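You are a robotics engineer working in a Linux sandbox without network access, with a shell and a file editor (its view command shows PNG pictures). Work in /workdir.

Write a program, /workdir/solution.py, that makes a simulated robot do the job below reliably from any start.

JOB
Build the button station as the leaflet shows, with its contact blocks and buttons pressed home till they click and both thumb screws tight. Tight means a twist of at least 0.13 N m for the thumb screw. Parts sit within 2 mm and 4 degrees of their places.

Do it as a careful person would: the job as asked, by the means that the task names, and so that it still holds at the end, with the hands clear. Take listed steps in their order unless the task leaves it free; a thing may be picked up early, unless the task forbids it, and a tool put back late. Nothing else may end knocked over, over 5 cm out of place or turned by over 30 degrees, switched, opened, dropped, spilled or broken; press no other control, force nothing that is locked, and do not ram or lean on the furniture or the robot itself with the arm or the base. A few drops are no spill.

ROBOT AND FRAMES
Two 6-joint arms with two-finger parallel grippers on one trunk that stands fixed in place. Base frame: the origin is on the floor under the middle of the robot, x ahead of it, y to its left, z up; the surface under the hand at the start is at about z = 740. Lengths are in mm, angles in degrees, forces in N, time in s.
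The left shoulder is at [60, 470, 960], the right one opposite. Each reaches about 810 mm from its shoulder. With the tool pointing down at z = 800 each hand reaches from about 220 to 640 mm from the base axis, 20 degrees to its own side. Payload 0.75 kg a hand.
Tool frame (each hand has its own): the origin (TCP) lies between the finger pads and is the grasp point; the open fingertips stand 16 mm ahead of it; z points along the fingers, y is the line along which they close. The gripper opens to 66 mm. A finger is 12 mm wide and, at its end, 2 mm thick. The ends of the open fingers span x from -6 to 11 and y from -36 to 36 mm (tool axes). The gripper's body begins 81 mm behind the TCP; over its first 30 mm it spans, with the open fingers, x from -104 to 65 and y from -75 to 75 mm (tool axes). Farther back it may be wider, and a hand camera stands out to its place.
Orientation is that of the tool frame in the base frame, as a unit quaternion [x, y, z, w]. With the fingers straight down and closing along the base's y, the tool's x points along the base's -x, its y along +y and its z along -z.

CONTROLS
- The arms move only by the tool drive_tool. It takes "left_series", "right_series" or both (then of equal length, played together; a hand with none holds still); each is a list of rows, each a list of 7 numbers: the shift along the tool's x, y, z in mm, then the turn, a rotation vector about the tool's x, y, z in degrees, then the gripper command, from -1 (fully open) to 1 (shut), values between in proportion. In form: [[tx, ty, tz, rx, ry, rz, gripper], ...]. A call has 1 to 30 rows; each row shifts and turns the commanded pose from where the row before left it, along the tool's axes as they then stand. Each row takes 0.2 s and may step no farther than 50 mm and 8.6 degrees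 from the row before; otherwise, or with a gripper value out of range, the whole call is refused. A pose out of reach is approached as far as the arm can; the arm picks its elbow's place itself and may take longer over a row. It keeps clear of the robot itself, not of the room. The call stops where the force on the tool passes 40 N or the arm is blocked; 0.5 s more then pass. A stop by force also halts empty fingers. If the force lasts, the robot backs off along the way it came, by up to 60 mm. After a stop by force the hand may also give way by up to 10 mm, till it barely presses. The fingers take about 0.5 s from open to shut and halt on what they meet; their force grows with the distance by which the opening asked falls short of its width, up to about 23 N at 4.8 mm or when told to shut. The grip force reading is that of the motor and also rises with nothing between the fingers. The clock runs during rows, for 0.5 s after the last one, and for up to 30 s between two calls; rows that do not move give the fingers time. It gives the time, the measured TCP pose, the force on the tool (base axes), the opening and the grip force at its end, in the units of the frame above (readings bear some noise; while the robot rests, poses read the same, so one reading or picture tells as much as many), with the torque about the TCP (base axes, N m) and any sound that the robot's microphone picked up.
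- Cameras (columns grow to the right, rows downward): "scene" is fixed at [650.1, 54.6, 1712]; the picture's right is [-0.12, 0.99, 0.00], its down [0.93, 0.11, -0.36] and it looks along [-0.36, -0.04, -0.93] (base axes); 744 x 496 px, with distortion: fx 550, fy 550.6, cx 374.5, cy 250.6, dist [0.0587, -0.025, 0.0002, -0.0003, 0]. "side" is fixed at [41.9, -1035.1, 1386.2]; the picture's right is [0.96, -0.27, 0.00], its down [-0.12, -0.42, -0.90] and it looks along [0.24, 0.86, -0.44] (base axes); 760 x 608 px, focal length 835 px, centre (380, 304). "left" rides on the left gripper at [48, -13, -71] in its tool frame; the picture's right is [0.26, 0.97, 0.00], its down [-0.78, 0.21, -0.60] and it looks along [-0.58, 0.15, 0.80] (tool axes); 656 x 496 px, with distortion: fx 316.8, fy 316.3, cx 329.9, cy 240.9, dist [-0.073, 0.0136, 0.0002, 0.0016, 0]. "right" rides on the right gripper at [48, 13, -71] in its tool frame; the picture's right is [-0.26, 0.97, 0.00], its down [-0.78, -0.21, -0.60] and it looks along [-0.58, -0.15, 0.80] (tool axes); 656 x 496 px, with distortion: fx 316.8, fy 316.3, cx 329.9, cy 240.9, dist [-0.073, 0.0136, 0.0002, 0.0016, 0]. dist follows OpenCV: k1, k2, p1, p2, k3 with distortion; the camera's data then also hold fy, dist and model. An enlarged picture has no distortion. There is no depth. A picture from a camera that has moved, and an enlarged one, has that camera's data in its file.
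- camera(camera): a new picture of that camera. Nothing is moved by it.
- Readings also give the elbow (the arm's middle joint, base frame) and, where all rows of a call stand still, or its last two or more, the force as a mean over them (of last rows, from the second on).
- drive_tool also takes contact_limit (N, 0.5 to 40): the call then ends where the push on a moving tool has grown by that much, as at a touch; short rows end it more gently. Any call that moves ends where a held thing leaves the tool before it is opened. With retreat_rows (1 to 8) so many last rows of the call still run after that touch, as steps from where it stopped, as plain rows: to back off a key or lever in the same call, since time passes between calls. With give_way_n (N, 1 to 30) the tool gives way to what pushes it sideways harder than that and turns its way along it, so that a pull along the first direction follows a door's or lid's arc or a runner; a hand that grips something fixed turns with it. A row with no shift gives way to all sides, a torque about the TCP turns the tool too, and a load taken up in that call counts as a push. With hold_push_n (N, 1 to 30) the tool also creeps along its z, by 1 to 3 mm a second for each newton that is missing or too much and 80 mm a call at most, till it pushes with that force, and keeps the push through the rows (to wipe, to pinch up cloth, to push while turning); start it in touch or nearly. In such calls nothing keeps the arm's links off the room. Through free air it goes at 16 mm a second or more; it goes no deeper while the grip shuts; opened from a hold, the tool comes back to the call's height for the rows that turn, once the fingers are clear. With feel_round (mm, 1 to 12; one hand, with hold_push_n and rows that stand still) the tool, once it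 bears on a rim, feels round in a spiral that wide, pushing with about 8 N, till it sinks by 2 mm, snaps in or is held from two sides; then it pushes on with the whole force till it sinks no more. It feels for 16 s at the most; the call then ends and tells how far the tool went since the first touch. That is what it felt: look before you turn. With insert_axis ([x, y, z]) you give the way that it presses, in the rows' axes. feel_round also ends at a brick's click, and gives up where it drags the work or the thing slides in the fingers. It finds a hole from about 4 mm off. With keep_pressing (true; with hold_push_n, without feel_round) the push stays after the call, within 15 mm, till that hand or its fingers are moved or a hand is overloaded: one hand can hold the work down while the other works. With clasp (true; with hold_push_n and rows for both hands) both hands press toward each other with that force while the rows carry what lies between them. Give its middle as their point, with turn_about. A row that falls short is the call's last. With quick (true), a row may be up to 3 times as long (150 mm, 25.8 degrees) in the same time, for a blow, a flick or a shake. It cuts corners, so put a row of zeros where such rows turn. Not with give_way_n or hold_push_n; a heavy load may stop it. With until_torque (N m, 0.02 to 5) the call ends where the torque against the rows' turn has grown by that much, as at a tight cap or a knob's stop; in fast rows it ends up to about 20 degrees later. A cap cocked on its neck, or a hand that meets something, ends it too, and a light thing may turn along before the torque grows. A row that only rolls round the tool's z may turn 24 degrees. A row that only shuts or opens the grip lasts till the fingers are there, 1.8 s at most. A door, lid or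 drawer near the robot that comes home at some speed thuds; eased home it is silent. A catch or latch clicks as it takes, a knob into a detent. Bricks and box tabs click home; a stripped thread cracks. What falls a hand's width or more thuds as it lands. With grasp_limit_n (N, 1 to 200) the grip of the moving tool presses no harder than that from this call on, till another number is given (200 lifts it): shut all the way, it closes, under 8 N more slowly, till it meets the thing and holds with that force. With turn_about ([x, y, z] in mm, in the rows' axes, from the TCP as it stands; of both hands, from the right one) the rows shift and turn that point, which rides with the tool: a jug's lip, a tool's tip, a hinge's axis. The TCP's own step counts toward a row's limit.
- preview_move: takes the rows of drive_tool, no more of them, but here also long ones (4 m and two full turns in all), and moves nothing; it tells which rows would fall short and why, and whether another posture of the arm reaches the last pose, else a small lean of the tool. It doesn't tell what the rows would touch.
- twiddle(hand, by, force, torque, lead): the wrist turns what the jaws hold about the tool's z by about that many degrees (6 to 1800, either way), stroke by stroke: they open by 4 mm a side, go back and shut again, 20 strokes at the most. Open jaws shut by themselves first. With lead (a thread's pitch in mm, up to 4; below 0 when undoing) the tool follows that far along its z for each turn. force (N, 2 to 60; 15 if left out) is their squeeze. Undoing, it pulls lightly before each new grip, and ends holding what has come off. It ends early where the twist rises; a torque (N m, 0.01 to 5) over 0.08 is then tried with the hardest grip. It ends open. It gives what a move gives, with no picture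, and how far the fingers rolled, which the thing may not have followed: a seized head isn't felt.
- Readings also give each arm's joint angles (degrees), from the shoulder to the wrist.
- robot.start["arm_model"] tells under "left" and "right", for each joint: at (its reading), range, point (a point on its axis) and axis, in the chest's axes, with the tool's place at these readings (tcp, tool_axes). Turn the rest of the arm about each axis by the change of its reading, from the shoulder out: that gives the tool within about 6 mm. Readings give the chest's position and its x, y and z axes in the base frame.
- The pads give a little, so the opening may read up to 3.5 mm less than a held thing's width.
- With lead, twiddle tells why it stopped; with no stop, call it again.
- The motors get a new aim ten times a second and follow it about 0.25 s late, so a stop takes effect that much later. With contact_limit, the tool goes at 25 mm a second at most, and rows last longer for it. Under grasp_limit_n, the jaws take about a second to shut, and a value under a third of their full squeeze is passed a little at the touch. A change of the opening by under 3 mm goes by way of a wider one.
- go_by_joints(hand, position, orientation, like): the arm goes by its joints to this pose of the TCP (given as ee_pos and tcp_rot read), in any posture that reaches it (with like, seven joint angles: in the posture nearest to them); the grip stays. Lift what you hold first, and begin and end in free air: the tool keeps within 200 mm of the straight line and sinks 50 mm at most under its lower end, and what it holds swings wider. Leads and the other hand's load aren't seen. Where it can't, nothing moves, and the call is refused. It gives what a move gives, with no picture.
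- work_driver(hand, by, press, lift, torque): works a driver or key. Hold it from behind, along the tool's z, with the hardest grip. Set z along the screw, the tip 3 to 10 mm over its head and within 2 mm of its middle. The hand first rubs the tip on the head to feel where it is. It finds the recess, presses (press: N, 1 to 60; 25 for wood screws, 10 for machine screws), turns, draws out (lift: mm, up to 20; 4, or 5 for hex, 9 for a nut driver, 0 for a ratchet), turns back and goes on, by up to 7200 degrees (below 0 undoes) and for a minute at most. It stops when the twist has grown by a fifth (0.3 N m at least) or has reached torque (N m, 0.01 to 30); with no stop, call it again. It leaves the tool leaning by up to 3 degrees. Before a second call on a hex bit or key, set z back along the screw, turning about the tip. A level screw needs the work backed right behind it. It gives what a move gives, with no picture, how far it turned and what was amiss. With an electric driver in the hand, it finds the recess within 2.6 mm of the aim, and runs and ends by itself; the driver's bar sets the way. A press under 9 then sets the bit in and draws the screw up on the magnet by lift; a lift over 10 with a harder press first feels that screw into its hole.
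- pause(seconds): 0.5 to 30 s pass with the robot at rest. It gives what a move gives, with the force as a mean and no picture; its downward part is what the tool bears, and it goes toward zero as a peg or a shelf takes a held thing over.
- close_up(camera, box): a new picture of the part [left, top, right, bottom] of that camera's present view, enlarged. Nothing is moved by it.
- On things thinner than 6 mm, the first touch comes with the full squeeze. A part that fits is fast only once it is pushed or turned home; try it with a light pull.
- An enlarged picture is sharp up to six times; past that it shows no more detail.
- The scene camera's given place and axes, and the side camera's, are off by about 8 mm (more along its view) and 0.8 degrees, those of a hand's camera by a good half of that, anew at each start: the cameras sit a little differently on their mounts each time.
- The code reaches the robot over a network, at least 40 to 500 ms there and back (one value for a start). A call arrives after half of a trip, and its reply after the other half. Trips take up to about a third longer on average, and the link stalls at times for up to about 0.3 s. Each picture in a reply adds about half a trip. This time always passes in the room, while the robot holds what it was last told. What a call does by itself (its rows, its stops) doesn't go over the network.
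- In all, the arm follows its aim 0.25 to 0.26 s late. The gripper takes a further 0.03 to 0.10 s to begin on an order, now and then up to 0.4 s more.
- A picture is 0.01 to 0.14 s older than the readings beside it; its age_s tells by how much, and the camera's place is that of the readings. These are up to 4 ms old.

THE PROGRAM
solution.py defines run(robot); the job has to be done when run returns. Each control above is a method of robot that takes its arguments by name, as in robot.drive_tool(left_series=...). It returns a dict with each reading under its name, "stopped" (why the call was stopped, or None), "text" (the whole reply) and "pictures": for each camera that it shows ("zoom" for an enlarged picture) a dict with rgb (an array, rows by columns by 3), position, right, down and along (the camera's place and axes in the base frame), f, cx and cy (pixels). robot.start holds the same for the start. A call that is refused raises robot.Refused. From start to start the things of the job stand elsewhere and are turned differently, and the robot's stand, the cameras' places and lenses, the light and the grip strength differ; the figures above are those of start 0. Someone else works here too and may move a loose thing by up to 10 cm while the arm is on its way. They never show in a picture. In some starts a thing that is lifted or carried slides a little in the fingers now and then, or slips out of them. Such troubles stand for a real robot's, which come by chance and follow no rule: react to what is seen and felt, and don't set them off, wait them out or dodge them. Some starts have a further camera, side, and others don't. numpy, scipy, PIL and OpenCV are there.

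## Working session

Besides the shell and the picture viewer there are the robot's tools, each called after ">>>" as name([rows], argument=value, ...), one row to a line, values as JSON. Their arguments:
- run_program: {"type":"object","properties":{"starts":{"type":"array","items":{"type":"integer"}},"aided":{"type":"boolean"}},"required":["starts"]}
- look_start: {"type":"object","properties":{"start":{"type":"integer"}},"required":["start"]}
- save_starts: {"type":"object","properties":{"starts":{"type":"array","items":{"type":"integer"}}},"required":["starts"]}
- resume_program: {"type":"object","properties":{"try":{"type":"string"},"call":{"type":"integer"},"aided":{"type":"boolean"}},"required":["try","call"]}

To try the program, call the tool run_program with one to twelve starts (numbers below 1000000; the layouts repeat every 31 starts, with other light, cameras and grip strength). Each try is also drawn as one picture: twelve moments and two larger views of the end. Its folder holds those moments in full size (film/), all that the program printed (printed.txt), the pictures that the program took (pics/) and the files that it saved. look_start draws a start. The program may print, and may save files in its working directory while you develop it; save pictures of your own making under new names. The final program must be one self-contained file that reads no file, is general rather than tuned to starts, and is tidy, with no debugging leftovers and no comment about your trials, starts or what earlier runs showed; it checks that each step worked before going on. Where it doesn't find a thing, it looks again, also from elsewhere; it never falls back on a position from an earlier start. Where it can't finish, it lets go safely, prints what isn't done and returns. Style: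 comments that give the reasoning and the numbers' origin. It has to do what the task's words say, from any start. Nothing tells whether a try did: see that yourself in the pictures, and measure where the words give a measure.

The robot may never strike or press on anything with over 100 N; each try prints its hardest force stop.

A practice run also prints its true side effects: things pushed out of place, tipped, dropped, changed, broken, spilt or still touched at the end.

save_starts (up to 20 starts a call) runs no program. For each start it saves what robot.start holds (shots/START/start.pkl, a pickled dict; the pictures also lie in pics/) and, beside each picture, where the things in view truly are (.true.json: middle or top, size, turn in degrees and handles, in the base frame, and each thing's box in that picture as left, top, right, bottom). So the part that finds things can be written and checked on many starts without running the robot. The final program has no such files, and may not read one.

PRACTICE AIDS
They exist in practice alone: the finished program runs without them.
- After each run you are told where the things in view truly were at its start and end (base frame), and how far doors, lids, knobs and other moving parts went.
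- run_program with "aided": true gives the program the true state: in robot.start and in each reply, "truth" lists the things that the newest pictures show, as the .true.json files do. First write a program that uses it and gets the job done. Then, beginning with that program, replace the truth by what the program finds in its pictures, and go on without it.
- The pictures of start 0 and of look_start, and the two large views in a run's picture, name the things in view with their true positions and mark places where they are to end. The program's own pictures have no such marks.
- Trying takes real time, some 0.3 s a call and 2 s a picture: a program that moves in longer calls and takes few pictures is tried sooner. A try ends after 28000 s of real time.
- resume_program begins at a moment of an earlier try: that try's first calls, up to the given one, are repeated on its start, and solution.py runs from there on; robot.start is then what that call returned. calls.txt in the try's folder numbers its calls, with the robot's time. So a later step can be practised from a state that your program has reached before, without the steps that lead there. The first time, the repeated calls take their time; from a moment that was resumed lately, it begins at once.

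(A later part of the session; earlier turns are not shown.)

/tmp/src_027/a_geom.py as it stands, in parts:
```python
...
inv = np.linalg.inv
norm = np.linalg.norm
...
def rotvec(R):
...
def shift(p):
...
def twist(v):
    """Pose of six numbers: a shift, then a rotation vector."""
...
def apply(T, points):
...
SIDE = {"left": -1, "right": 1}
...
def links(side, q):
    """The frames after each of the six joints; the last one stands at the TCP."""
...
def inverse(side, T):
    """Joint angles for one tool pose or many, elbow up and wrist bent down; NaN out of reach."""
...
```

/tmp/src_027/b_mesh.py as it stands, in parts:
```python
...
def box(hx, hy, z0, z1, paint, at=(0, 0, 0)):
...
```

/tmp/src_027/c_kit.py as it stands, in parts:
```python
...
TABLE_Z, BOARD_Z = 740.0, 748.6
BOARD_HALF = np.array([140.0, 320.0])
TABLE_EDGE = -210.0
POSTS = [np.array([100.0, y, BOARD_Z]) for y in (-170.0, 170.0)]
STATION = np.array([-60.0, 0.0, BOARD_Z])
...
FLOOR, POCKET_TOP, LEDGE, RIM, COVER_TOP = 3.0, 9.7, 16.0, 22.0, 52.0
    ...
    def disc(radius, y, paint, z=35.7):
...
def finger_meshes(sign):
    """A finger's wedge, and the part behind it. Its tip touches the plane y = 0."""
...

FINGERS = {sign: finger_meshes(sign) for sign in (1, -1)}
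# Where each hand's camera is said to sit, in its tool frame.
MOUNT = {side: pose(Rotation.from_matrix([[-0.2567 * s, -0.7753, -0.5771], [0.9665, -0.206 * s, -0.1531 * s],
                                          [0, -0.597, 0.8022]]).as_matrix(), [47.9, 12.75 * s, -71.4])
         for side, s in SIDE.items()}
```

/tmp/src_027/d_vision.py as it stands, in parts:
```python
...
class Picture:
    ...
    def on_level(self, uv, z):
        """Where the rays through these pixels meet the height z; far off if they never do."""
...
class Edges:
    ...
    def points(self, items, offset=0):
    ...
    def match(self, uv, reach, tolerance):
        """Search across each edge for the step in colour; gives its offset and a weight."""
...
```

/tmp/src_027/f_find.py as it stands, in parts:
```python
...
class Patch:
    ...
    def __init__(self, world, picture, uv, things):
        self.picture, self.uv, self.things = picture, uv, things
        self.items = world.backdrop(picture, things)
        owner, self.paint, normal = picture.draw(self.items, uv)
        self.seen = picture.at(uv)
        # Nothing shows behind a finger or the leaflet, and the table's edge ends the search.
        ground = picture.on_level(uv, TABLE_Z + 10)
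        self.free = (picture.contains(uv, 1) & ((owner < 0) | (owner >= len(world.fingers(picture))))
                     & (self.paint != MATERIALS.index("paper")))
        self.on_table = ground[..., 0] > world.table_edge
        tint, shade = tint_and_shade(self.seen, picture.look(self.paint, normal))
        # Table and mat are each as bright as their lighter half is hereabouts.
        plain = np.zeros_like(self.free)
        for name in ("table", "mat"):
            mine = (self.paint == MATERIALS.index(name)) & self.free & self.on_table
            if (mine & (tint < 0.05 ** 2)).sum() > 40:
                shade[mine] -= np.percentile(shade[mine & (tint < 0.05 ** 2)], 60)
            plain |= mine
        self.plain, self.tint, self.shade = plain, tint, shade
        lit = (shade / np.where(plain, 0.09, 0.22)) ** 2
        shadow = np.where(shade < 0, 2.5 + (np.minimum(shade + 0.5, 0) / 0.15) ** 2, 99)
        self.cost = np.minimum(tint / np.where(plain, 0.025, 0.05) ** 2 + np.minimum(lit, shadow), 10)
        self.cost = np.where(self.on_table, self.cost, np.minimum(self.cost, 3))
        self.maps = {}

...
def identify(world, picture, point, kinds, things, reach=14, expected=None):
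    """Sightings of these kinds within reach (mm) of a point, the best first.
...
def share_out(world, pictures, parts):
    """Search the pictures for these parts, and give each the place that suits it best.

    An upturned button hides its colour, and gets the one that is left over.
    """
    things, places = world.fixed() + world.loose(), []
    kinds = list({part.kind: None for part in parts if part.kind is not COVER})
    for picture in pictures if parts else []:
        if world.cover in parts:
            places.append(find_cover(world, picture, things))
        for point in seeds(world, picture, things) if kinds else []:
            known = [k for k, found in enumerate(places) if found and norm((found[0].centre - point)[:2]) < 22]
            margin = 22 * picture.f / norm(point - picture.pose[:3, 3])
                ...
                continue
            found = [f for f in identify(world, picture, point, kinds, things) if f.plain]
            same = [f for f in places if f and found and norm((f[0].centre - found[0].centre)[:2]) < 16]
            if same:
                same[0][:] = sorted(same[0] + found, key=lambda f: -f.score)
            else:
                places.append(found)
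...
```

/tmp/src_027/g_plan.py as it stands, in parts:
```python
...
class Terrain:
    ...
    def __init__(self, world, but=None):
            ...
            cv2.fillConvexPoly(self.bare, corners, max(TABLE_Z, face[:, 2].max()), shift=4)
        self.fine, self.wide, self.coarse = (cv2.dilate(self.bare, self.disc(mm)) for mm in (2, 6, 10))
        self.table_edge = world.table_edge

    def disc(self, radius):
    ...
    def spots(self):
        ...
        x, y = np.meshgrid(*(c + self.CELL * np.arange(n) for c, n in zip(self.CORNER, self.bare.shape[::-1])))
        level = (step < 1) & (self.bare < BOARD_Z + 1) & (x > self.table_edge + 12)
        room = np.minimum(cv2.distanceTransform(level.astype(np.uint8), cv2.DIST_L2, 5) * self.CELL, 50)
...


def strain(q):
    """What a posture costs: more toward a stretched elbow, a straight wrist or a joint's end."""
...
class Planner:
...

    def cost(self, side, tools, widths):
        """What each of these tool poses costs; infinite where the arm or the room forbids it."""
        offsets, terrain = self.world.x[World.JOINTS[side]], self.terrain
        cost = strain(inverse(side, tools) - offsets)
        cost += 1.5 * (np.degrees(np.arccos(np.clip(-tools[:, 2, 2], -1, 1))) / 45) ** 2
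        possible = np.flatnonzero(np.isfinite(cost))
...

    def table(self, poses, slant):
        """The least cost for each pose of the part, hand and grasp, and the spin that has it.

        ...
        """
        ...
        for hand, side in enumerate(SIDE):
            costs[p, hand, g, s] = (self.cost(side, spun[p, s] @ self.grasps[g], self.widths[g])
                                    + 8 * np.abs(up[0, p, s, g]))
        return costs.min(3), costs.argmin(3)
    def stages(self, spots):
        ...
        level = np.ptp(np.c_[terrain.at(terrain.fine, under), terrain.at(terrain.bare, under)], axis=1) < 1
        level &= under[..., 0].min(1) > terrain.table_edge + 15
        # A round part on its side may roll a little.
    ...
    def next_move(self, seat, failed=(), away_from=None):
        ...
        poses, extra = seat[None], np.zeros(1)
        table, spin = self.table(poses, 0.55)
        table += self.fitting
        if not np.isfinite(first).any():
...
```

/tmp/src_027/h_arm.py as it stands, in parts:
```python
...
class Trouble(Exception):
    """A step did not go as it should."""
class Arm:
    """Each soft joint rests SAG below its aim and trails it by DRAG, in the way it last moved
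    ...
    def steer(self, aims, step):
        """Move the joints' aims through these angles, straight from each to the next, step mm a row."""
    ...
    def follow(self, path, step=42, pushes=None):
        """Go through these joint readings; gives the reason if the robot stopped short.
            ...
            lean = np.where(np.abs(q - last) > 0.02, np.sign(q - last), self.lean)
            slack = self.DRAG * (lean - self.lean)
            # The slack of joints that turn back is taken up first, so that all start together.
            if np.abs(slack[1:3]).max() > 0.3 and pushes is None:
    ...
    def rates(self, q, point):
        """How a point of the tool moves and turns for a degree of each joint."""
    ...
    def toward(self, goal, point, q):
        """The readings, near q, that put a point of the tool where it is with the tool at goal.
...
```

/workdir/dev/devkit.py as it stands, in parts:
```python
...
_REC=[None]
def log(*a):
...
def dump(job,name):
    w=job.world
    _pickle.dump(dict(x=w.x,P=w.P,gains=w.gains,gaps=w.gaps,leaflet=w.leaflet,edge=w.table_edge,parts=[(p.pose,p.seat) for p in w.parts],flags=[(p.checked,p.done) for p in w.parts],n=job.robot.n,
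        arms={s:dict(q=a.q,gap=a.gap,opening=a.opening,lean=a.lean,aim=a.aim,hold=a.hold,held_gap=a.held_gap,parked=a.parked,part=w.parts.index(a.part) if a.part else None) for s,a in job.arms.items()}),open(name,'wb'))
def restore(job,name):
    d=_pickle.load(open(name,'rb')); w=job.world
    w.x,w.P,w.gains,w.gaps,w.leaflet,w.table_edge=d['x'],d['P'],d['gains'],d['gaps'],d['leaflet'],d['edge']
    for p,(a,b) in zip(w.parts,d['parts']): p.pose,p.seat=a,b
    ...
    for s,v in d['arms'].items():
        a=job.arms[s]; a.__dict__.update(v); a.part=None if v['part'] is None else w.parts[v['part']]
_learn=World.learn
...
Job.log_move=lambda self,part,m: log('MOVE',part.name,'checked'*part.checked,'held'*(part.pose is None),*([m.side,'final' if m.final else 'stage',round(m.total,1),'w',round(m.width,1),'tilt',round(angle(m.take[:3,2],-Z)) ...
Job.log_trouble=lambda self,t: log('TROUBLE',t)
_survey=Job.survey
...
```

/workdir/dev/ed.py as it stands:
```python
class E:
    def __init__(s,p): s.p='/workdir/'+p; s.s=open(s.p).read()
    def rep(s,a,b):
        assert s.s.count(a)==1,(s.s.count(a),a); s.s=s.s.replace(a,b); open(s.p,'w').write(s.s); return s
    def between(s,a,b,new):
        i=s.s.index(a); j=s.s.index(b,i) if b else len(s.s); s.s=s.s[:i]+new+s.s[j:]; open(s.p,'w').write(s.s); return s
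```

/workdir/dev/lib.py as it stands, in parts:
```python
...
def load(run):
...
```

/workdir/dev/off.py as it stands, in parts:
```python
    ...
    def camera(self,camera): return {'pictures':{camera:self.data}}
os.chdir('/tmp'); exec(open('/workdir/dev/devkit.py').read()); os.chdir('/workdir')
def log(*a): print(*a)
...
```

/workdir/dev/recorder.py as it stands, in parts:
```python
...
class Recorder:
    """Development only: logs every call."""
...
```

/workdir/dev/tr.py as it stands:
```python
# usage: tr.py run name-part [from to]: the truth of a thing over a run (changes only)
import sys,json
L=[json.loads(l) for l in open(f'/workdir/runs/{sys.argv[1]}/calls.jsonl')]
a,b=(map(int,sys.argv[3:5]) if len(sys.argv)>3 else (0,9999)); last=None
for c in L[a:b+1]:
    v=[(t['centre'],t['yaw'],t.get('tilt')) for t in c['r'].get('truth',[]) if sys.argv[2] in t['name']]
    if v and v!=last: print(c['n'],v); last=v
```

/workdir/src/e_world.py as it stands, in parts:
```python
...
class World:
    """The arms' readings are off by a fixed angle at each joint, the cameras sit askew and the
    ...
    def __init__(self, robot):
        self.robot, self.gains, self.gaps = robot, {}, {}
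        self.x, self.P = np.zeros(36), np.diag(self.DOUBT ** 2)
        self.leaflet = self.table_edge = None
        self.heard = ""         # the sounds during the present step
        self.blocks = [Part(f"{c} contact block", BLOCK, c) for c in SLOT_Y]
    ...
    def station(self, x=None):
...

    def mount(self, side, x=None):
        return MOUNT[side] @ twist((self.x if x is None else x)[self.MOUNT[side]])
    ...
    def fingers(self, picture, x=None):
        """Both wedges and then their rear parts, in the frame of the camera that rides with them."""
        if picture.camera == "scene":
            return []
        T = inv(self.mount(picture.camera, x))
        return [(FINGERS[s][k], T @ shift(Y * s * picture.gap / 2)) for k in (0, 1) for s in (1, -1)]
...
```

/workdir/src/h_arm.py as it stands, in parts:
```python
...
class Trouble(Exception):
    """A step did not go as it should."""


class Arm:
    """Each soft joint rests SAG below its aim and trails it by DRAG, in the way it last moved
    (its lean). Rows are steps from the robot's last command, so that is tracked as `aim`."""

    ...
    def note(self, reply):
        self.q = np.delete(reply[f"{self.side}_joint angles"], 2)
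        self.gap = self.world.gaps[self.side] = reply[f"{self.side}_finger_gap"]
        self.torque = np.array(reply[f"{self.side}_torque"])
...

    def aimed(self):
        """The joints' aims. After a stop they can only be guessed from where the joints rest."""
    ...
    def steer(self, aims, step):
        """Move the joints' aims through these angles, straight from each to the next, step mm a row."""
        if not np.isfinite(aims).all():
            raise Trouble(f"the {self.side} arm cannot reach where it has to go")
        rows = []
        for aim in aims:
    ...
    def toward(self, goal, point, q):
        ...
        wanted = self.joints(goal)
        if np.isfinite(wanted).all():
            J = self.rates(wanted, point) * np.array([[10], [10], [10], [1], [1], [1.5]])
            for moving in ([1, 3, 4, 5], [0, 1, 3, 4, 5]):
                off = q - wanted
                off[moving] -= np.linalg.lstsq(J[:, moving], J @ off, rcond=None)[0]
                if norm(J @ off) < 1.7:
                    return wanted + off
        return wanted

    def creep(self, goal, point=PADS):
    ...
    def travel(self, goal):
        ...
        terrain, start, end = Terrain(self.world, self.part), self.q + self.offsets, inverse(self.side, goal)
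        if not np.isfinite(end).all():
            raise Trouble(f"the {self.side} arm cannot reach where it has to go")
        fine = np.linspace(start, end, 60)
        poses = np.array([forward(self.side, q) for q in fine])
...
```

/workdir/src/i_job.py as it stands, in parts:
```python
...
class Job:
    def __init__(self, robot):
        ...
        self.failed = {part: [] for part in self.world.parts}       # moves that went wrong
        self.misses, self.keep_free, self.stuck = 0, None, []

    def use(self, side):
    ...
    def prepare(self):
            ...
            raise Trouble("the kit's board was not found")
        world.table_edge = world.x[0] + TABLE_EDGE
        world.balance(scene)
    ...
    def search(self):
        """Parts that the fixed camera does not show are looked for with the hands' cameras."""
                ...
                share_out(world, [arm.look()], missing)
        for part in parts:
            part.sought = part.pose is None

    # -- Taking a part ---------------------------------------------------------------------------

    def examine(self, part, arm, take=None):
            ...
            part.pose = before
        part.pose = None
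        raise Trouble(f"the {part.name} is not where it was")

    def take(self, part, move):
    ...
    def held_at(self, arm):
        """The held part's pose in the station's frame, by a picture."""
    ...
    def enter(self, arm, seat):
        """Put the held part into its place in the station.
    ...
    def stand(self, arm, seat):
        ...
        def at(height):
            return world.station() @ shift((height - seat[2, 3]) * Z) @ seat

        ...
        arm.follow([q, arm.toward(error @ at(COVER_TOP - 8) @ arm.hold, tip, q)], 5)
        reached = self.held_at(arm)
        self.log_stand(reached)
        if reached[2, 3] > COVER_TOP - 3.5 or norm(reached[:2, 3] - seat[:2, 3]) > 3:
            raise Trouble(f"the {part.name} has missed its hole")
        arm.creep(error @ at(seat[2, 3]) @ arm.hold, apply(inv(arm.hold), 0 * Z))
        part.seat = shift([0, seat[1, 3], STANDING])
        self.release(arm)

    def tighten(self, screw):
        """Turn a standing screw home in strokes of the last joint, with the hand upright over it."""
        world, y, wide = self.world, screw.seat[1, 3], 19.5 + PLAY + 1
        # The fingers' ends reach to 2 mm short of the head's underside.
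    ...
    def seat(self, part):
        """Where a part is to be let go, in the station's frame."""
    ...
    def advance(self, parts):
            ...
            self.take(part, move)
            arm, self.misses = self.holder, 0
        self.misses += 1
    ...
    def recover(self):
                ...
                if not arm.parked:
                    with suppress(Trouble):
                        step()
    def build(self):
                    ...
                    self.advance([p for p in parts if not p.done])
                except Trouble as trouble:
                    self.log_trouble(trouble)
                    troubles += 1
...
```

```bash
cd /workdir; export OMP_NUM_THREADS=1; cat > /tmp/e.py <<'E'
exec(open('/workdir/dev/ed.py').read())
e=E('src/c_kit.py')
e.rep('''TABLE_EDGE = -210.0
''','''# The table's near edge, and how far to either side of the board's middle it is free for work.
TABLE_EDGE, TABLE_SIDE = -210.0, 550.0
''')
e.rep('''FINGERS = {sign: finger_meshes(sign) for sign in (1, -1)}
''','''FINGERS = {sign: finger_meshes(sign) for sign in (1, -1)}
# Generous boxes round upper arm, forearm and hand, by the number of the joint that carries them.
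LIMBS = {1: [box(75, 60, 0, 350, "finger", 25 * X)], 2: [box(60, 60, 0, 350, "finger")],
         5: [box(105, 90, -210, 25, "finger", -20 * X)]}
''')
e=E('src/e_world.py')
e.rep('''self.robot, self.gains, self.gaps = robot, {}, {}
''','''self.robot, self.gains = robot, {}
        self.gaps, self.postures = {}, {}       # each hand's opening and each arm's joint readings
''')
e.rep('''        self.leaflet = self.table_edge = None
''','''        self.leaflet = self.table = None
        self.empty = []         # where a part seemed to lie, but a close look showed none
''')
e.rep('''        """Both wedges and then their rear parts, in the frame of the camera that rides with them."""
        if picture.camera == "scene":
            return []
''','''        """What shows of the robot, in the camera's frame; of a hand, first its two wedges."""
        if picture.camera == "scene":
            return [(meshes, inv(picture.pose) @ links(side, q + self.x[self.JOINTS[side]])[k])
                    for side, q in self.postures.items() for k, meshes in LIMBS.items()]
''')
e.rep('''    def mount(self, side, x=None):''','''    def on_table(self, points, margin=0):
        x, y = np.moveaxis(points[..., :2] - self.table, -1, 0)
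        return (x > TABLE_EDGE + margin) & (np.abs(y) < TABLE_SIDE - margin)

    def mount(self, side, x=None):''')
e=E('src/f_find.py')
e.rep('''        ground = picture.on_level(uv, TABLE_Z + 10)
''','')
e.rep("ground[..., 0] > world.table_edge","world.on_table(picture.on_level(uv, TABLE_Z + 10))")
e.rep('''            found = [f for f in identify(world, picture, point, kinds, things) if f.plain]
''','''            found = [f for f in identify(world, picture, point, kinds, things) if f.plain
                     and (picture.camera in SIDE or all(norm(f.centre - p) > 25 for p in world.empty))]
''')
e=E('src/g_plan.py')
e.rep('''        self.fine, self.wide, self.coarse = (cv2.dilate(self.bare, self.disc(mm)) for mm in (2, 6, 10))
        self.table_edge = world.table_edge
''','''        # Past the table's ends there is other furniture, such as a chair with its back.
        self.bare[np.abs(self.CORNER[1] + self.CELL * np.arange(800) - world.table[1]) > TABLE_SIDE + 120] = 900
        self.fine, self.wide, self.coarse = (cv2.dilate(self.bare, self.disc(mm)) for mm in (2, 6, 10))
        self.on_table = world.on_table
''')
e.rep("(x > self.table_edge + 12)","self.on_table(np.dstack([x, y]), 12)")
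e.rep("level &= under[..., 0].min(1) > terrain.table_edge + 15","level &= terrain.on_table(under, 15).all(1)")
e.rep('''    def cost(self, side, tools, widths):
        """What each of these tool poses costs; infinite where the arm or the room forbids it."""
        offsets, terrain = self.world.x[World.JOINTS[side]], self.terrain
        cost = strain(inverse(side, tools) - offsets)
''','''    def cost(self, side, tools, widths, spare=0):
        """What each of these tool poses costs; infinite where the arm or the room forbids it.

        spare: by how many degrees more the elbow is to stay bent, for corrections.
        """
        offsets, terrain = self.world.x[World.JOINTS[side]], self.terrain
        cost = strain(inverse(side, tools) - offsets - spare * np.eye(6)[2])
''')
e.rep("def table(self, poses, slant):","def table(self, poses, slant, spare=0):")
e.rep("self.grasps[g], self.widths[g])\n","self.grasps[g], self.widths[g], spare)\n")
e.rep('''        table, spin = self.table(poses, 0.55)
        table += self.fitting''','''        table, spin = self.table(poses, 0.55, 12)
        table += self.fitting''')
e=E('src/h_arm.py')
e.rep('''        self.q = np.delete(reply[f"{self.side}_joint angles"], 2)
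''','''        self.q = self.world.postures[self.side] = np.delete(reply[f"{self.side}_joint angles"], 2)
''')
e.rep('''        if np.isfinite(wanted).all():
            J = self.rates(wanted, point) * np.array([[10], [10], [10], [1], [1], [1.5]])
            for moving in ([1, 3, 4, 5], [0, 1, 3, 4, 5]):
                off = q - wanted
                off[moving] -= np.linalg.lstsq(J[:, moving], J @ off, rcond=None)[0]
                if norm(J @ off) < 1.7:
                    return wanted + off
        return wanted
''','''        self.demand(wanted)
        J = self.rates(wanted, point) * np.array([[10], [10], [10], [1], [1], [1.5]])
        for moving in ([1, 3, 4, 5], [0, 1, 3, 4, 5]):
            off = q - wanted
            off[moving] -= np.linalg.lstsq(J[:, moving], J @ off, rcond=None)[0]
            if norm(J @ off) < 1.7:
                return wanted + off
        return wanted
''')
e.rep('''        if not np.isfinite(aims).all():
            raise Trouble(f"the {self.side} arm cannot reach where it has to go")
''','''        self.demand(aims)
''')
e.rep('''        if not np.isfinite(end).all():
            raise Trouble(f"the {self.side} arm cannot reach where it has to go")
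''','''        self.demand(end)
''')
e.rep('''    def aimed(self):''','''    def demand(self, q):
        if not np.isfinite(q).all():
            raise Trouble(f"the {self.side} arm cannot reach where it has to go")

    def aimed(self):''')
e=E('src/i_job.py')
s=open('src/i_job.py').read().replace("world.table_edge = world.x[0] + TABLE_EDGE","world.table = world.x[:2].copy()"); open('src/i_job.py','w').write(s)
e=E('src/i_job.py')
e.rep('''        part.pose = None
        raise Trouble(f"the {part.name} is not where it was")''','''        part.pose = None
        world.empty.append(point)
        raise Trouble(f"the {part.name} is not where it was")''')
e.rep('''        for part in parts:
            part.sought = part.pose is None
''','''        for part in parts:
            part.sought = part.pose is None
            if part.sought:
                world.empty.clear()
''')
e.rep('''                except Trouble as trouble:
                    self.log_trouble''','''                except SETBACKS as trouble:
                    self.log_trouble''')
s=open('src/i_job.py').read().replace("suppress(Trouble)","suppress(*SETBACKS)").replace("    except Trouble as trouble:\n        print","    except SETBACKS as trouble:\n        print"); open('src/i_job.py','w').write(s)
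e=E('src/h_arm.py')
e.rep('''    """A step did not go as it should."""
''','''    """A step did not go as it should."""


# A fit or a search for a pose that has no solution counts as such a step, too.
SETBACKS = (Trouble, ValueError)
''')
s=open('dev/devkit.py').read().replace("edge=w.table_edge","edge=w.table").replace("w.leaflet,w.table_edge=d['x'],d['P'],d['gains'],d['gaps'],d['leaflet'],d['edge']","w.leaflet,w.table=d['x'],d['P'],d['gains'],d['gaps'],d['leaflet'],d['edge']\n    if np.ndim(w.table)==0: w.table=w.x[:2].copy()").replace("a.part=None if v['part']","w.postures[s]=a.q; a.part=None if v['part']")
s=s.replace("Job.log_trouble=lambda self,t: log('TROUBLE',t)","import traceback as _tb\nJob.log_trouble=lambda self,t: log('TROUBLE',t,'' if isinstance(t,Trouble) else _tb.format_exc())")
open('dev/devkit.py','w').write(s)
E
python /tmp/e.py; grep -n table_edge src/*.py dev/{sv,pl1,off,lib}.py
cat > dev/x8.py <<'E'

def tr(r,name):
    return [(t['centre'],t['yaw'],t.get('tilt')) for t in r.get('truth',[]) if name in t['name']]
_bear=Arm.bear
def run(robot):
    R=_REC[0]=Recorder(robot); job=Job(R); q={s:a.q for s,a in job.arms.items()}
    restore(job,'/workdir/runs/027_start138/snap/134.pkl'); arm=job.arms['left']; w=job.world
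    travel=Arm.travel; Arm.travel=lambda s,g: None
    def bear(self,steps,point):
        path, pushes = [self.q], []
        for T, force in steps:
            path.append(self.toward(T, point, path[-1]))
            pushes.append(self.rates(path[-1], point)[:3].T @ force * np.degrees(1) / self.STIFFNESS)
        base=self.aimed()-self.q+0; lean=self.lean.copy()
        print('start q',self.q,'lean',lean)
        for k in range(1,len(path)): print(k,(path[k]-path[0]).round(2),pushes[k-1].round(2))
        aims=[]; st=Arm.steer; Arm.steer=lambda s,a,step: aims.extend(a); self.follow(path[1:],8,pushes); Arm.steer=st
        c=np.array([-29,116,0.])
        def show(tag):
            T=job.held_at(self); print(tag,'corner',(apply(T,c)-c-[0,0,LEDGE]).round(1),'rot',rotvec(T).round(1),'dq',(self.q-path[0]).round(2),'e',(self.q-self.aimed()+0).round(2))
        show('hover')
        for k in range(2,len(aims)):
            self.steer(aims[:3] if k==2 else [aims[k]],8); show(k)
        raise KeyError
    Arm.bear=bear
    try: job.enter(arm,job.seat(w.cover))
    except KeyError: pass
E
bash dev/mk.sh dev/recorder.py dev/devkit.py dev/x8.py
```

```text
dev/pl1.py:5:    w=World(None); tr=TR[k]; B=[t for t in tr if 'board' in t['name']][0]['centre']; w.x[:2]=B[:2]; w.table_edge=B[0]+TABLE_EDGE
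2334 solution.py
```

>>> resume_program(try="027_start138", call=133, aided=true)

```text
start 138: the program ran to its end; ended at 304 s after 16 calls; force stops 0; side effects: bs cover is still touched; picture: runs/028_start138/film.png
truly, at the start (base frame, mm): station cover middle [510.0, -3.0, 767.0], turned 88.0 degrees; white contact block middle [336.0, -20.0, 764.0], turned -26.0 degrees; green contact block middle [445.0, 325.0, 764.0], turned 121.0 degrees; blue contact block middle [513.0, 237.0, 764.0], turned 161.0 degrees; red contact block middle [349.0, 269.0, 764.0], turned 83.0 degrees; white button middle [591.0, -208.0, 763.0], turned 18.0 degrees; green button middle [320.0, -273.0, 763.0], turned 64.0 degrees; blue button middle [256.0, -146.0, 754.0], turned 45.0 degrees; red button middle [525.0, -249.0, 767.0], turned 101.0 degrees; thumb screw middle [418.0, 384.0, 747.0], turned -76.0 degrees; thumb screw middle [308.0, -361.0, 750.0], turned 104.0 degrees; station base middle [395.0, 29.0, 760.0], turned -90.0 degrees; station kit board middle [455.0, 20.0, 767.0], turned -90.0 degrees
truly, at the end (base frame, mm): station cover middle [394.0, 20.0, 784.0], turned -90.0 degrees; white contact block middle [394.0, 84.0, 768.0], turned -91.0 degrees; green contact block middle [393.0, 42.0, 768.0], turned 89.0 degrees; blue contact block middle [393.0, 0.0, 768.0], turned -91.0 degrees; red contact block middle [393.0, -42.0, 768.0], turned 89.0 degrees; white button middle [588.0, -207.0, 763.0], turned 18.0 degrees; green button middle [317.0, -271.0, 763.0], turned 64.0 degrees; blue button middle [256.0, -146.0, 754.0], turned 45.0 degrees; red button middle [522.0, -248.0, 767.0], turned 101.0 degrees; thumb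 screw middle [418.0, 384.0, 747.0], turned -76.0 degrees; thumb screw middle [308.0, -361.0, 750.0], turned 104.0 degrees; station base middle [393.0, 30.0, 760.0], turned -90.0 degrees; station kit board middle [453.0, 22.0, 767.0], turned -90.0 degrees; button station leaflet middle [773.0, 12.0, 873.0], turned -86.0 degrees
start q [ 55.09  46.71  64.66  -4.52  65.57 -35.78] lean [ 1.  1.  1.  1. -1. -1.]
1 [ 0.    0.56  0.   -0.09 -0.75  0.17] [ 0.    0.29  0.14  0.89 -0.44  0.15]
2 [ 0.    0.56  0.   -0.09 -0.75  0.17] [ 0.    0.29  0.14  0.89 -0.44  0.15]
3 [ 0.    0.56  0.   -0.09 -0.75  0.17] [ 0.    0.29  0.14  0.89 -0.44  0.15]
4 [ 0.    0.47  0.   -0.25 -1.82  0.13] [-0.05  0.18 -0.1  -0.07 -1.47 -0.81]
5 [ 0.    0.53  0.   -0.25 -1.86  0.14] [-0.06  0.15 -0.17 -0.31 -1.73 -1.06]
6 [-1.31  6.33 -9.72  3.15  7.18 -2.45] [-0.04  0.4   0.05  0.69 -1.61 -0.74]
7 [-1.31  6.49 -9.72  3.15  7.05 -2.44] [ 0.    0.59  0.26  1.52 -1.02 -0.  ]
8 [-1.31  6.49 -9.72  3.15  7.05 -2.44] [ 0.    0.59  0.26  1.52 -1.02 -0.  ]
hover corner [-4.3  4.4  9.8] rot [-1.4 -4.6 -0.1] dq [ 0.   -0.    0.02  0.02 -0.02  0.  ] e [-0.16  0.78  0.92 -0.29 -0.51  0.2 ]
2 corner [-6.3  2.2  4.1] rot [-1.8 -4.2  0.3] dq [-0.02  0.51  0.04  0.57 -0.66  0.19] e [-0.19  0.45  0.81 -0.24  0.04 -0.19]
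3 corner [ 1.6 -0.3  1.3] rot [-2.6 -5.7 -0.1] dq [-0.15  0.56  0.2  -0.22 -2.4   0.  ] e [-0.27  1.93  1.21  0.08  0.39  0.89]
4 corner [ 1.7 -0.4  1.4] rot [-2.5 -5.8 -0.1] dq [-0.14  0.56  0.24 -0.24 -2.5   0.02] e [-0.24  0.67  1.3   0.31  0.61  1.14]
5 corner [ 1.8 -0.3  2.4] rot [ 0.4  0.3 -0.2] dq [-1.69  6.12 -9.39  3.97  6.55 -3.35] e [-0.26  0.18  1.95 -0.18  0.18  0.04]
6 corner [ 1.8 -0.4  2.4] rot [ 0.3  0.5 -0.2] dq [-1.79  6.32 -9.76  4.14  6.85 -3.45] e [-0.4   0.03  1.36 -0.83  0.33 -0.8 ]
7 corner [ 1.8 -0.7  2.3] rot [ 0.3  0.7 -0.2] dq [ -1.87   6.54 -10.14   4.31   7.12  -3.56] e [-0.48  0.25  0.98 -0.67  0.6  -0.91]
```

```bash
cd /workdir; export OMP_NUM_THREADS=1; sed -i 's/w.table_edge=B\[0\]+TABLE_EDGE/w.table=np.array(B[:2])/' dev/pl1.py; cat > /tmp/fl.py <<'E'
exec(open('/workdir/dev/off.py').read())
import re,collections
tab=collections.defaultdict(collections.Counter)
for r in sorted(glob.glob('/workdir/runs/027_start*')):
    run=os.path.basename(r); L=load(run); lines=open(r+'/log.txt').read().split('\n')
    for i,l in enumerate(lines):
        m=re.match(r'\[(\d+)\] entered (.*?) (snap|pop| )',l)
        if not m: continue
        n=int(m.group(1)); c=L[n]; side='left' if 'left_series' in c['args'] else 'right'
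        if not os.path.exists(f'{r}/snap/{n-1}.pkl'): continue
        d=pickle.load(open(f'{r}/snap/{n-1}.pkl','rb'))['arms'][side]; T=d['aim']
        if T is None: continue
        qs=[inverse(side,T)]
        for row in c['args'][side+'_series']: T=T@twist(np.array(row[:6])); qs.append(inverse(side,T))
        qs=np.array(qs)-qs[0]; s=qs[:,1]; 
        k=np.argmax(np.abs(qs[:,2])>1.5) or len(s)
        drop=(np.maximum.accumulate(s[:k])-s[:k]).max()
        kind=m.group(2).split()[-1]
        miss=any('missed' in x for x in lines[i+1:i+4])
        out='miss' if miss else 'snap' if 'snap' in l else 'in'
        tab[kind,drop>0.9][out]+=1
        if kind=='cover' or miss: print(run,n,kind,out,s.round(1))
for k in sorted(tab): print(k,dict(tab[k]))
E
python /tmp/fl.py
```

```text
027_start126 137 cover in [0.  0.7 1.3 1.3 1.3 1.8 2.4 2.4 4.2 6.  6.4 6.4]
027_start130 195 cover in [0.  0.6 1.3 1.9 1.9 1.9 1.9 1.9 1.9 3.8 5.8 6.2 6.2]
027_start134 134 cover in [0.  0.8 1.6 1.6 1.6 1.1 0.6 0.2 0.8 1.4 4.  6.7 7.1 7.1]
027_start138 135 cover miss [ 0.   0.6  1.3  1.3  1.3  0.8  0.3 -0.2  0.4  1.1  3.6  6.3  6.7  6.7]
027_start138 147 cover miss [ 0.   0.7  1.4  1.4  1.4  0.9  0.4 -0.1  0.6  1.2  4.1  7.4  7.7  7.7]
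027_start138 159 cover miss [0.  0.6 1.1 1.7 1.7 1.7 1.2 0.7 0.3 0.9 1.6 4.5 7.7 8.  8. ]
027_start138 171 cover miss [0.  0.5 1.1 1.7 1.7 1.7 1.2 0.7 0.3 0.9 1.5 4.4 7.5 7.8 7.8]
027_start138 203 cover in [0.  0.7 1.5 1.5 1.5 1.  0.6 0.1 0.7 1.4 4.2 7.2 7.5 7.5]
027_start140 133 cover in [0.  0.7 1.5 1.5 1.5 1.4 1.4 1.4 3.7 6.2 6.6 6.6]
027_start142 158 cover in [0.  0.8 1.6 1.6 1.6 1.1 0.6 0.1 0.8 1.4 3.9 6.5 6.8 6.8]
027_start142 186 cover in [ 0.   0.5  1.1  1.1  1.1  0.5  0.1 -0.4  0.2  0.9  3.3  5.8  6.2  6.2]
027_start143 123 cover in [0.  0.8 1.7 1.7 1.7 1.6 1.6 1.6 4.1 6.8 7.1 7.1]
027_start144 156 cover in [ 0.   0.6  1.3  1.3  1.3  0.8  0.3 -0.1  0.5  1.1  4.9  9.6  9.9  9.9]
027_start146 140 cover in [0.  0.8 1.6 1.6 1.6 1.6 1.5 1.6 3.7 6.  6.4 6.4]
027_start150 174 cover in [ 0.   0.7  1.4  1.4  1.4  0.8  0.4 -0.1  0.5  1.2  3.7  6.4  6.8  6.8]
('block', np.False_) {'snap': 38}
('block', np.True_) {'snap': 5}
('button', np.False_) {'snap': 28, 'in': 10}
('button', np.True_) {'snap': 1}
('cover', np.False_) {'in': 5}
('cover', np.True_) {'in': 6, 'miss': 4}
```

```bash
cd /workdir; export OMP_NUM_THREADS=1; cat > /tmp/e.py <<'E'
exec(open('/workdir/dev/ed.py').read())
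e=E('src/h_arm.py')
e.rep('''            slack = self.DRAG * (lean - self.lean)
''','''            # The shoulder's friction is worth 5 N, which a hand that bears down must not lose.
            if pushes is not None and (q - last)[1] > -0.4:
                lean[1] = 1
            slack = self.DRAG * (lean - self.lean)
''')
E
python /tmp/e.py; cat > /tmp/sc.py <<'E'
exec(open('/workdir/dev/off.py').read())
import re
for r in sorted(glob.glob('/workdir/runs/02[67]_start*')):
    run=os.path.basename(r); lines=[l for l in open(r+'/log.txt').read().split('\n') if ' learn ' not in l]
    mv=None
    for i,l in enumerate(lines):
        if 'MOVE' in l: mv=re.search(r'(left|right).*tilt (\d+ \d+)',l)
        if '] stand' in l:
            miss='missed' in lines[i+1]
            a=lines[i-1].split('aim')[1].split(']')[0]
            print(run[9:],l.split()[0],mv.group(1)[0],mv.group(2),'aim',a+']',l.split('stand')[1][:-9],'MISS'*miss)
E
python /tmp/sc.py | cut -c1-100
```

```text
100 [142] r 35 55 aim  [-0.9 -1.7 -5.9]  [  -2.2 -101.2   42.4] 1.3 
100 [348] l 30 50 aim  [ 0.7 -0.7  4.4]  [ -0.7 100.9  44.1] 1.5 
101 [152] r 25 65 aim  [-0.2 -0.8 -1.2]  [   0.3 -100.3   43.7] 1.0 
101 [308] r 40 50 aim  [ 0.7 -0.5 -2.5]  [  0.4 100.3  43.4] 0.4 
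104 [197] r 40 50 aim  [ 0.2 -0.3 -1. ]  [   3.8 -101.    48.3] 1.2 MISS
104 [221] r 51 50 aim  [-1.1 -1.4 -2.8]  [   0.6 -100.1   45.4] 0.1 
104 [368] l 40 50 aim  [-0.2  1.  -1. ]  [ -0.4 101.   45.8] 0.9 
106 [204] l 36 55 aim  [0.6 0.1 2.3]  [  1.3 101.2  45.9] 0.8 
106 [350] r 39 50 aim  [0.8 0.9 3.2]  [  0.4 -99.4  50.1] 1.2 MISS
106 [370] r 51 52 aim  [-0.7 -0.  -2.4]  [   1.  -100.1   47.3] 0.1 
108 [148] l 40 50 aim  [ 0.3  0.1 -0.7]  [  0.3 100.8  46.6] 1.1 
108 [292] r 40 50 aim  [0.7 1.1 4.4]  [  -0.1 -100.5   44.9] 1.2 
110 [166] r 25 65 aim  [ 0.2 -0.4 -0.9]  [   2.6 -101.8   51.6] 1.5 MISS
110 [180] r 65 64 aim  [ 0.  -1.1 -2.1]  [   1.8 -101.7   51.9] 1.3 MISS
110 [192] r 64 64 aim  [ 0.2 -0.5 -0.3]  [   2.3 -101.4   51.9] 1.5 MISS
110 [214] r 65 64 aim  [-0.   0.1 -0.3]  [  -0.1 -101.    43.8] 0.2 
110 [360] r 30 60 aim  [ 0.1 -0.1  1.9]  [  0.5 101.5  44.3] 1.2 
117 [247] r 61 61 aim  [ 0.7 -0.6  0.2]  [  -0.8 -100.8   46.6] 0.9 
117 [381] r 36 55 aim  [ 0.3 -0.6 -1.2]  [ -0.7 100.3  45.2] 0.9 
119 [218] l 30 50 aim  [ 0.5 -0.3  0.6]  [ 0.7 99.7 44.6] 0.7 
119 [381] r 25 65 aim  [0.5 1.7 3.3]  [   0.4 -100.6   46.1] 1.0 
121 [133] r 40 50 aim  [ 0.3 -0.2  1.1]  [  -0.1 -100.1   45.2] 1.0 
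121 [292] l 50 50 aim  [ 0.1  0.  -0.3]  [ -0.5 101.5  43.9] 0.9 
93 [181] r 32 55 aim  [1.  1.5 4.1]  [   1.1 -101.5   48.4] 0.7 
93 [329] l 30 50 aim  [ 0.6 -0.5  2.4]  [  2.3 100.2  48.2] 0.5 
97 [190] l 30 60 aim  [-0.5 -0.6  1. ]  [ 0.7 99.6 48.2] 0.1 
97 [346] r 21 60 aim  [-0.   0.5 -0. ]  [  -1.5 -100.3   43.9] 1.8 
98 [286] l 30 60 aim  [ 0.4 -1.7  3.4]  [  0.5 100.1  44.7] 0.4 
98 [453] l 40 50 aim  [ 0.8 -0.2  1.5]  [   0.9 -100.5   45.5] 0.4 
126 [178] r 20 60 aim  [0.9 0.6 2.5]  [ -0.  -99.8  48.2] 0.2 
126 [368] l 30 50 aim  [-0.2  1.1 -5.1]  [  0.5 100.2  46.6] 1.0 
130 [224] l 40 50 aim  [-0.3  0.3  1.1]  [  0.6 100.   46.9] 0.7 
130 [395] r 30 50 aim  [0.4 0.1 1.2]  [   0.8 -100.2   45.3] 0.3 
134 [162] l 25 65 aim  [0.6 0.7 1. ]  [   1.4 -104.1   50.8] 0.5 MISS
134 [176] l 64 64 aim  [-0.5 -0.2 -0.9]  [   1.6 -102.4   50.6] 0.7 MISS
134 [190] l 64 64 aim  [-0.6  1.2 -4.9]  [   0.5 -102.7   50.2] 1.5 MISS
134 [202] l 64 66 aim  [-0.6  0.5 -3.9]  [   0.9 -101.5   50.1] 0.2 MISS
134 [235] l 30 60 aim  [-0.7  0.4 -2.9]  [  -0.  -101.9   46.1] 0.6 
134 [435] l 30 60 aim  [-0.5  0.7 -1.6]  [ -0.5 101.2  45.3] 0.8 
138 [222] l 30 50 aim  [0.1 0.3 0.2]  [  0.7 100.3  45.3] 1.1 
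138 [367] r 34 60 aim  [ 0.  -0.6  0.3]  [  -0.2 -100.8   44.9] 1.4 
140 [154] r 30 50 aim  [0.1 0.9 0.9]  [  -1.2 -100.1   43.9] 1.3 
140 [282] l 41 50 aim  [ 0.2  0.4 -0.9]  [ 0.8 98.3 51.2] 1.5 MISS
140 [302] l 50 49 aim  [-0.4 -0.2  1.8]  [ 0.7 99.9 48.9] 0.4 MISS
140 [320] l 48 49 aim  [0.6 0.5 1.7]  [  0.4 101.5  45.4] 0.8 
142 [224] r 24 60 aim  [ 0.4 -0.1  2.1]  [   0.  -102.3   43.1] 0.2 
142 [362] l 40 50 aim  [-0.1 -1.5  3.4]  [ 2.2 97.8 53.2] 0.9 MISS
142 [376] l 49 49 aim  [ 0.4  0.7 -1.6]  [-0.5 99.6 52.5] 0.8 MISS
142 [388] l 49 49 aim  [ 0.2  0.3 -1.8]  [ 1.3 99.2 52.3] 0.5 MISS
142 [414] l 49 50 aim  [-0.7 -0.2 -1.6]  [-0.8 99.5 48.2] 0.9 
143 [144] l 30 60 aim  [ 0.4 -1.3  2.1]  [ -0.3 101.5  44.4] 0.6 
143 [299] r 26 65 aim  [-0.1 -0.3 -2.5]  [ -0.3 -98.9  49.3] 0.9 MISS
143 [311] r 66 66 aim  [-0.2 -1.2 -2.3]  [  -1.4 -100.6   45.7] 0.7 
144 [185] l 40 50 aim  [-0.4 -0.6 -0. ]  [  0.1 100.7  45.2] 0.2 
144 [479] r 36 55 aim  [-0.1 -1.2 -3.7]  [  -1.2 -100.3   45.8] 1.0 
146 [171] l 30 60 aim  [-0.7  0.7 -1.9]  [  1.  100.7  51.8] 1.2 MISS
146 [189] l 60 60 aim  [-0.9  0.7 -5. ]  [  2.4 100.4  51.9] 1.8 MISS
146 [211] l 62 62 aim  [-0.8  2.9 -5.1]  [-1.  97.8 45.8] 0.5 MISS
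146 [223] l 64 64 aim  [ 0.  -0.2  1.1]  [  1.8 101.6  51.9] 0.7 MISS
146 [251] r 40 50 aim  [-0.4 -0.3 -0.6]  [  -1.1 -100.8   43.4] 0.2 
146 [407] l 50 61 aim  [0.2 0.1 1.1]  [  1.1 100.   45.2] 0.2 
150 [194] r 25 65 aim  [ 0.3 -0.1  0.5]  [  -0.5 -101.7   44.9] 0.6 
150 [424] l 40 50 aim  [ 1.1 -0.2  1.7]  [  0.9 100.5  47.5] 0.1 
```

```bash
cd /workdir; export OMP_NUM_THREADS=1; cat > /tmp/e.py <<'E'
exec(open('/workdir/dev/ed.py').read())
e=E('src/i_job.py')
e.rep("return world.station() @ shift((height - seat[2, 3]) * Z) @ seat","return world.station() @ shift((height - seat[2, 3]) * Z - self.drift) @ seat")
e.rep('''        reached = self.held_at(arm)
        self.log_stand(reached)
        if reached[2, 3] > COVER_TOP - 3.5 or norm(reached[:2, 3] - seat[:2, 3]) > 3:
            raise Trouble''','''        reached = self.held_at(arm)
        self.log_stand(reached)
        if COVER_TOP - 3.5 < reached[2, 3] < COVER_TOP - 1.2:
            arm.follow([arm.q - 5 / arc[2] * np.eye(6)[1]], 5)
            reached = self.held_at(arm)
            self.log_stand(reached)
        off = (reached - seat)[:3, 3] * [1, 1, 0]
        if reached[2, 3] > COVER_TOP - 3.5 or norm(off) > 3.5:
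            # With the same hold it would come down much the same way again.
            self.drift = self.drift + 0.6 * np.clip(off, -2.5, 2.5)
            raise Trouble''')
e.rep("arm, self.misses = self.holder, 0","arm, self.misses, self.drift = self.holder, 0, 0 * Z")
e.rep('''        self.misses, self.keep_free, self.stuck = 0, None, []
''','''        self.misses, self.drift = 0, 0 * Z      # tries with the present hold, and how far off they came
        self.keep_free, self.stuck = None, []   # for moving parts out of each other's way
''')
E
python /tmp/e.py; awk -F'[][]' '$2>=185 && $2<=470' runs/027_start144/log.txt | grep  'twist\|TROUBLE\|MOVE' | cut -c1-100 | tr '\n' ';'; echo; python dev/tr.py 027_start144 'thumb screw' 185 700 | cut -c1-120 | tail -12; awk -F'[][]' '$2>=600' runs/027_start144/log.txt | grep -v 'learn\| aim' | cut -c1-150
```

```text
[199] twist -0.14 330.0;[209] twist -0.06 330.0;[215] twist -0.11 330.0;[221] twist -0.06 330.0;[232] twist -0.1 319.37;[253] twist -0.09 320.0;[276] twist -0.1 280.0;[290] twist -0.05 100.0;[301] twist -0.05 80.0;[320] twist -0.09 80.0;[333] twist -0.15 120.0;[344] twist -0.03 80.0;[355] twist 0.24 40.0;[368] twist 0.13;[381] twist 0.09;[389] twist 0.13 20.0;[402] twist 0.11;[415] twist 0.13;[415] TROUBLE the first thumb screw does not come tight;[431] twist 0.12 20.0;[444] twist 0.21;[457] twist 0.23;[460] MOVE second thumb screw   right final 7.3 w 19.5 tilt 38 55 at [ 617. -304.  766.]  cpu 161;[463] MOVE second thumb screw checked  right final 6.9 w 19.5 tilt 36 55 at [ 616. -304.  766.]  cpu;
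475 [([446.0, 120.0, 788.0], 30.0, 0), ([448.0, -79.0, 840.0], 105.0, 1)]
477 [([446.0, 120.0, 788.0], 30.0, 0), ([448.0, -80.0, 841.0], 105.0, 1)]
479 [([446.0, 120.0, 788.0], 30.0, 0), ([446.0, -81.0, 823.0], 105.0, 1)]
485 [([446.0, 120.0, 788.0], 31.0, 0), ([446.0, -82.0, 793.0], 105.0, 0)]
498 [([446.0, 120.0, 788.0], 31.0, 0), ([446.0, -82.0, 792.0], 136.0, 0)]
506 [([446.0, 120.0, 788.0], 31.0, 0), ([446.0, -82.0, 791.0], 166.0, 0)]
512 [([446.0, 121.0, 788.0], 31.0, 0), ([446.0, -81.0, 791.0], -165.0, 0)]
518 [([446.0, 120.0, 788.0], 31.0, 0), ([446.0, -82.0, 790.0], -135.0, 0)]
543 [([446.0, 121.0, 788.0], 30.0, 0), ([445.0, -81.0, 789.0], -94.0, 0)]
566 [([446.0, 121.0, 788.0], 30.0, 0), ([445.0, -81.0, 788.0], -56.0, 0)]
624 [([446.0, 120.0, 788.0], 30.0, 0), ([445.0, -82.0, 788.0], 76.0, 0)]
665 [([446.0, 121.0, 788.0], 31.0, 0), ([445.0, -81.0, 788.0], 67.0, 0)]
[610] twist 0.14
[623] twist 0.18
[624] measure second thumb screw [-0.7  0.5 -0.3  0.3 -0.2  0.4] sup 0.74 z 9.3
[626] measure second thumb screw [-0.6  0.6 -0.2  0.3 -0.3 -0.6] sup 0.77 z 9.1
[628] measure second thumb screw [-0.8  0.5  0.2  0.3 -0.1 -1.1] sup 0.75 z 9.3
[630] measure second thumb screw [-0.7  0.5 -0.1  0.3 -0.2  0.5] sup 0.75 z 9.2
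[632] measure second thumb screw [-0.6  0.4  0.1  0.3 -0.2 -0.1] sup 0.74 z 9.3
[638] twist 0.31 40.0
[651] twist 0.13
[664] twist 0.15
[665] measure second thumb screw [-0.5  1.1 -0.1  0.3 -0.1 -0.4] sup 0.71 z 9.2
[667] measure second thumb screw [-0.4  1.1 -0.1  0.3 -0.2 -0. ] sup 0.76 z 9.1
[669] measure second thumb screw [-0.5  1.   0.1  0.3 -0.1 -3. ] sup 0.77 z 9.2
[674] twist 0.11 20.0
[687] twist 0.18
[700] twist 0.18
[703] MOVE blue button   right final 1.3 w 28.8 tilt 10 10 at [ 478. -219.  779.]  cpu 183
[705] found blue button [('blue', 249, 0.71, 0), ('blue', 249, 0.71, 0)] [ 1.1 -0.2 -0.2]
[705] MOVE blue button checked  right final 1.3 w 28.8 tilt 10 10 at [ 481. -220.  779.]  cpu 184
[709] take off [ 1.2 -0.8  0.4 -0.1  0.6  0.1]
[715] entered blue button snap e [-0.5 -1.6 -0.2 -0.8 -1.  -0.1] z 0.0
[718] MOVE green button   right stage 27.3 w 28.8 tilt 45 45 at [ 315. -209.  762.] ([404.0, -153.0], 90) cpu 191
[721] found green button [('green', 146, 0.58, 180), ('green', 144, 0.57, 180), ('white', 122, 0.46, 180)] [-0.7 -1.4 -0.1]
[721] MOVE green button checked  right stage 26.8 w 28.8 tilt 40 50 at [ 315. -206.  758.] ([427.0, -167.0], 90) cpu 197
[725] take off [-1.1 -0.8 -1.8  0.2 -0.3  0.1]
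[726] take off [ 0.4 -0.1  0.4 -0.   0.6  0.1]
[733] MOVE red button   right final 0.1 w 35.6 tilt 0 0 at [ 464. -286.  788.]  cpu 199
[735] found red button [('red', 254, 0.53, 0), ('red', 253, 0.53, 0)] [ 0.6 -0.5 -0.1]
[735] MOVE red button checked  right final 0.2 w 35.6 tilt 0 0 at [ 464. -287.  787.]  cpu 201
[739] take off [ 0.2  0.  -0.5 -0.6  1.7 -0.2]
[745] entered red button snap e [ 0.7 -1.3 -0.5  0.7 -0.2  0.2] z 0.2
[748] MOVE white button   right stage 10.5 w 28.8 tilt 0 0 at [ 466. -367.  772.] ([336.0, 0.0], 0) cpu 204
[750] found white button [('white', 122, 0.5, 0), ('white', 118, 0.48, 0)] [ 0.7 -0.4 -0.2]
[750] MOVE white button checked  right stage 10.5 w 28.8 tilt 0 0 at [ 467. -368.  771.] ([336.0, 0.0], 0) cpu 207
[754] take off [ 0.5  0.1  0.4 -0.7  1.1 -0.1]
[761] MOVE white button   left final 0.0 w 28.8 tilt 0 0 at [339.   0. 772.]  cpu 209
[764] found white button [('white', 75, 0.56, 0), ('white', 75, 0.56, 0)] [ 2.2 -1.4 -0.1]
[764] MOVE white button checked  left final 0.0 w 28.8 tilt 0 0 at [341.   0. 771.]  cpu 211
[768] take off [-0.2 -3.3 -1.1  0.3  0.2 -0. ]
[769] take off [ 0.2  1.8  1.8 -1.2  0.3  0. ]
[777] entered white button snap e [-0.1 -1.2 -0.4  0.3  0.9 -0.1] z 0.7
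[780] MOVE green button   right stage 14.8 w 28.8 tilt 46 45 at [ 404. -148.  770.] ([336.0, 0.0], 0) cpu 215
[783] found green button [('green', 172, 0.47, 91), ('green', 169, 0.51, 91), ('green', 166, 0.5, 91)] [ 1.5  0.5 -0.1]
[783] MOVE green button checked  right stage 15.4 w 28.8 tilt 41 50 at [ 405. -149.  771.] ([336.0, 0.0], 0) cpu 219
[787] take off [ 0.3 -1.2 -1.2 -0.1 -0.3 -0. ]
[794] MOVE green button   left final 0.3 w 28.8 tilt 6 5 at [338.  -1. 772.]  cpu 220
[797] found green button [('green', 168, 0.57, 0), ('green', 165, 0.55, 0)] [-0.8 -1.2  0. ]
[797] MOVE green button checked  left final 0.3 w 28.8 tilt 5 5 at [336.  -3. 772.]  cpu 222
[801] take off [ 1.6  0.9  3.3  0.1  1.1 -0.4]
[802] take off [-0.1 -1.   2.5  0.7  0.9  0.4]
[808] entered green button  e [ 0.2 -1.1 -1.3  0.2  1.2  0.5] z 2.3
[814] measure green button [-0.4 -1.4  2.4 -1.9  0.3  0.4] sup 0.65 z 40.4
[821] END cpu 225
```

```bash
cd /workdir; export OMP_NUM_THREADS=1; for b in white green blue red; do python dev/tr.py 027_start144 "$b button" 700 830 | tail -5 | cut -c1-80; echo; done; python - <<'E'
import json
for run,a,b in (('027_start144',776,821),):
    for l in open(f'/workdir/runs/{run}/calls.jsonl'):
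        c=json.loads(l)
        if a<=c['n']<=b and c['r'].get('heard'): print(c['n'],c['r']['heard'])
E
ls runs/027_start144 runs/027_start144/film | head -40; tail -5 runs/027_start144/printed.txt
```

```text
774 [([447.0, 83.0, 827.0], 167.0, 6)]
776 [([447.0, 82.0, 826.0], 166.0, 6)]
783 [([446.0, 82.0, 803.0], 166.0, 1)]
809 [([446.0, 82.0, 802.0], 166.0, 1)]
814 [([447.0, 82.0, 803.0], 166.0, 1)]

797 [([334.0, -1.0, 755.0], 127.0, 0)]
805 [([449.0, 43.0, 839.0], 105.0, 6)]
807 [([447.0, 39.0, 821.0], 105.0, 5)]
809 [([446.0, 40.0, 803.0], 104.0, 1)]
814 [([447.0, 39.0, 804.0], 104.0, 1)]

712 [([445.0, 0.0, 837.0], 142.0, 6)]
714 [([446.0, -1.0, 826.0], 142.0, 5)]
721 [([446.0, -3.0, 802.0], 141.0, 2)]
750 [([446.0, -2.0, 802.0], 141.0, 2)]
814 [([446.0, -3.0, 802.0], 141.0, 2)]

705 [([460.0, -290.0, 767.0], 121.0, 0)]
742 [([442.0, -44.0, 837.0], -38.0, 7)]
744 [([444.0, -44.0, 827.0], -38.0, 7)]
750 [([446.0, -44.0, 806.0], -37.0, 1)]

777 snap
818 snap
runs/027_start144:
calls.jsonl
calls.txt
film
film.png
log.txt
pics
printed.txt
snap
solution.py
world.pkl

runs/027_start144/film:
00_0s.png
01_54s.png
02_108s.png
03_165s.png
04_233s.png
05_327s.png
06_419s.png
07_575s.png
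08_791s.png
09_975s.png
10_1142s.png
11_1284s.png
The button station is built.
```

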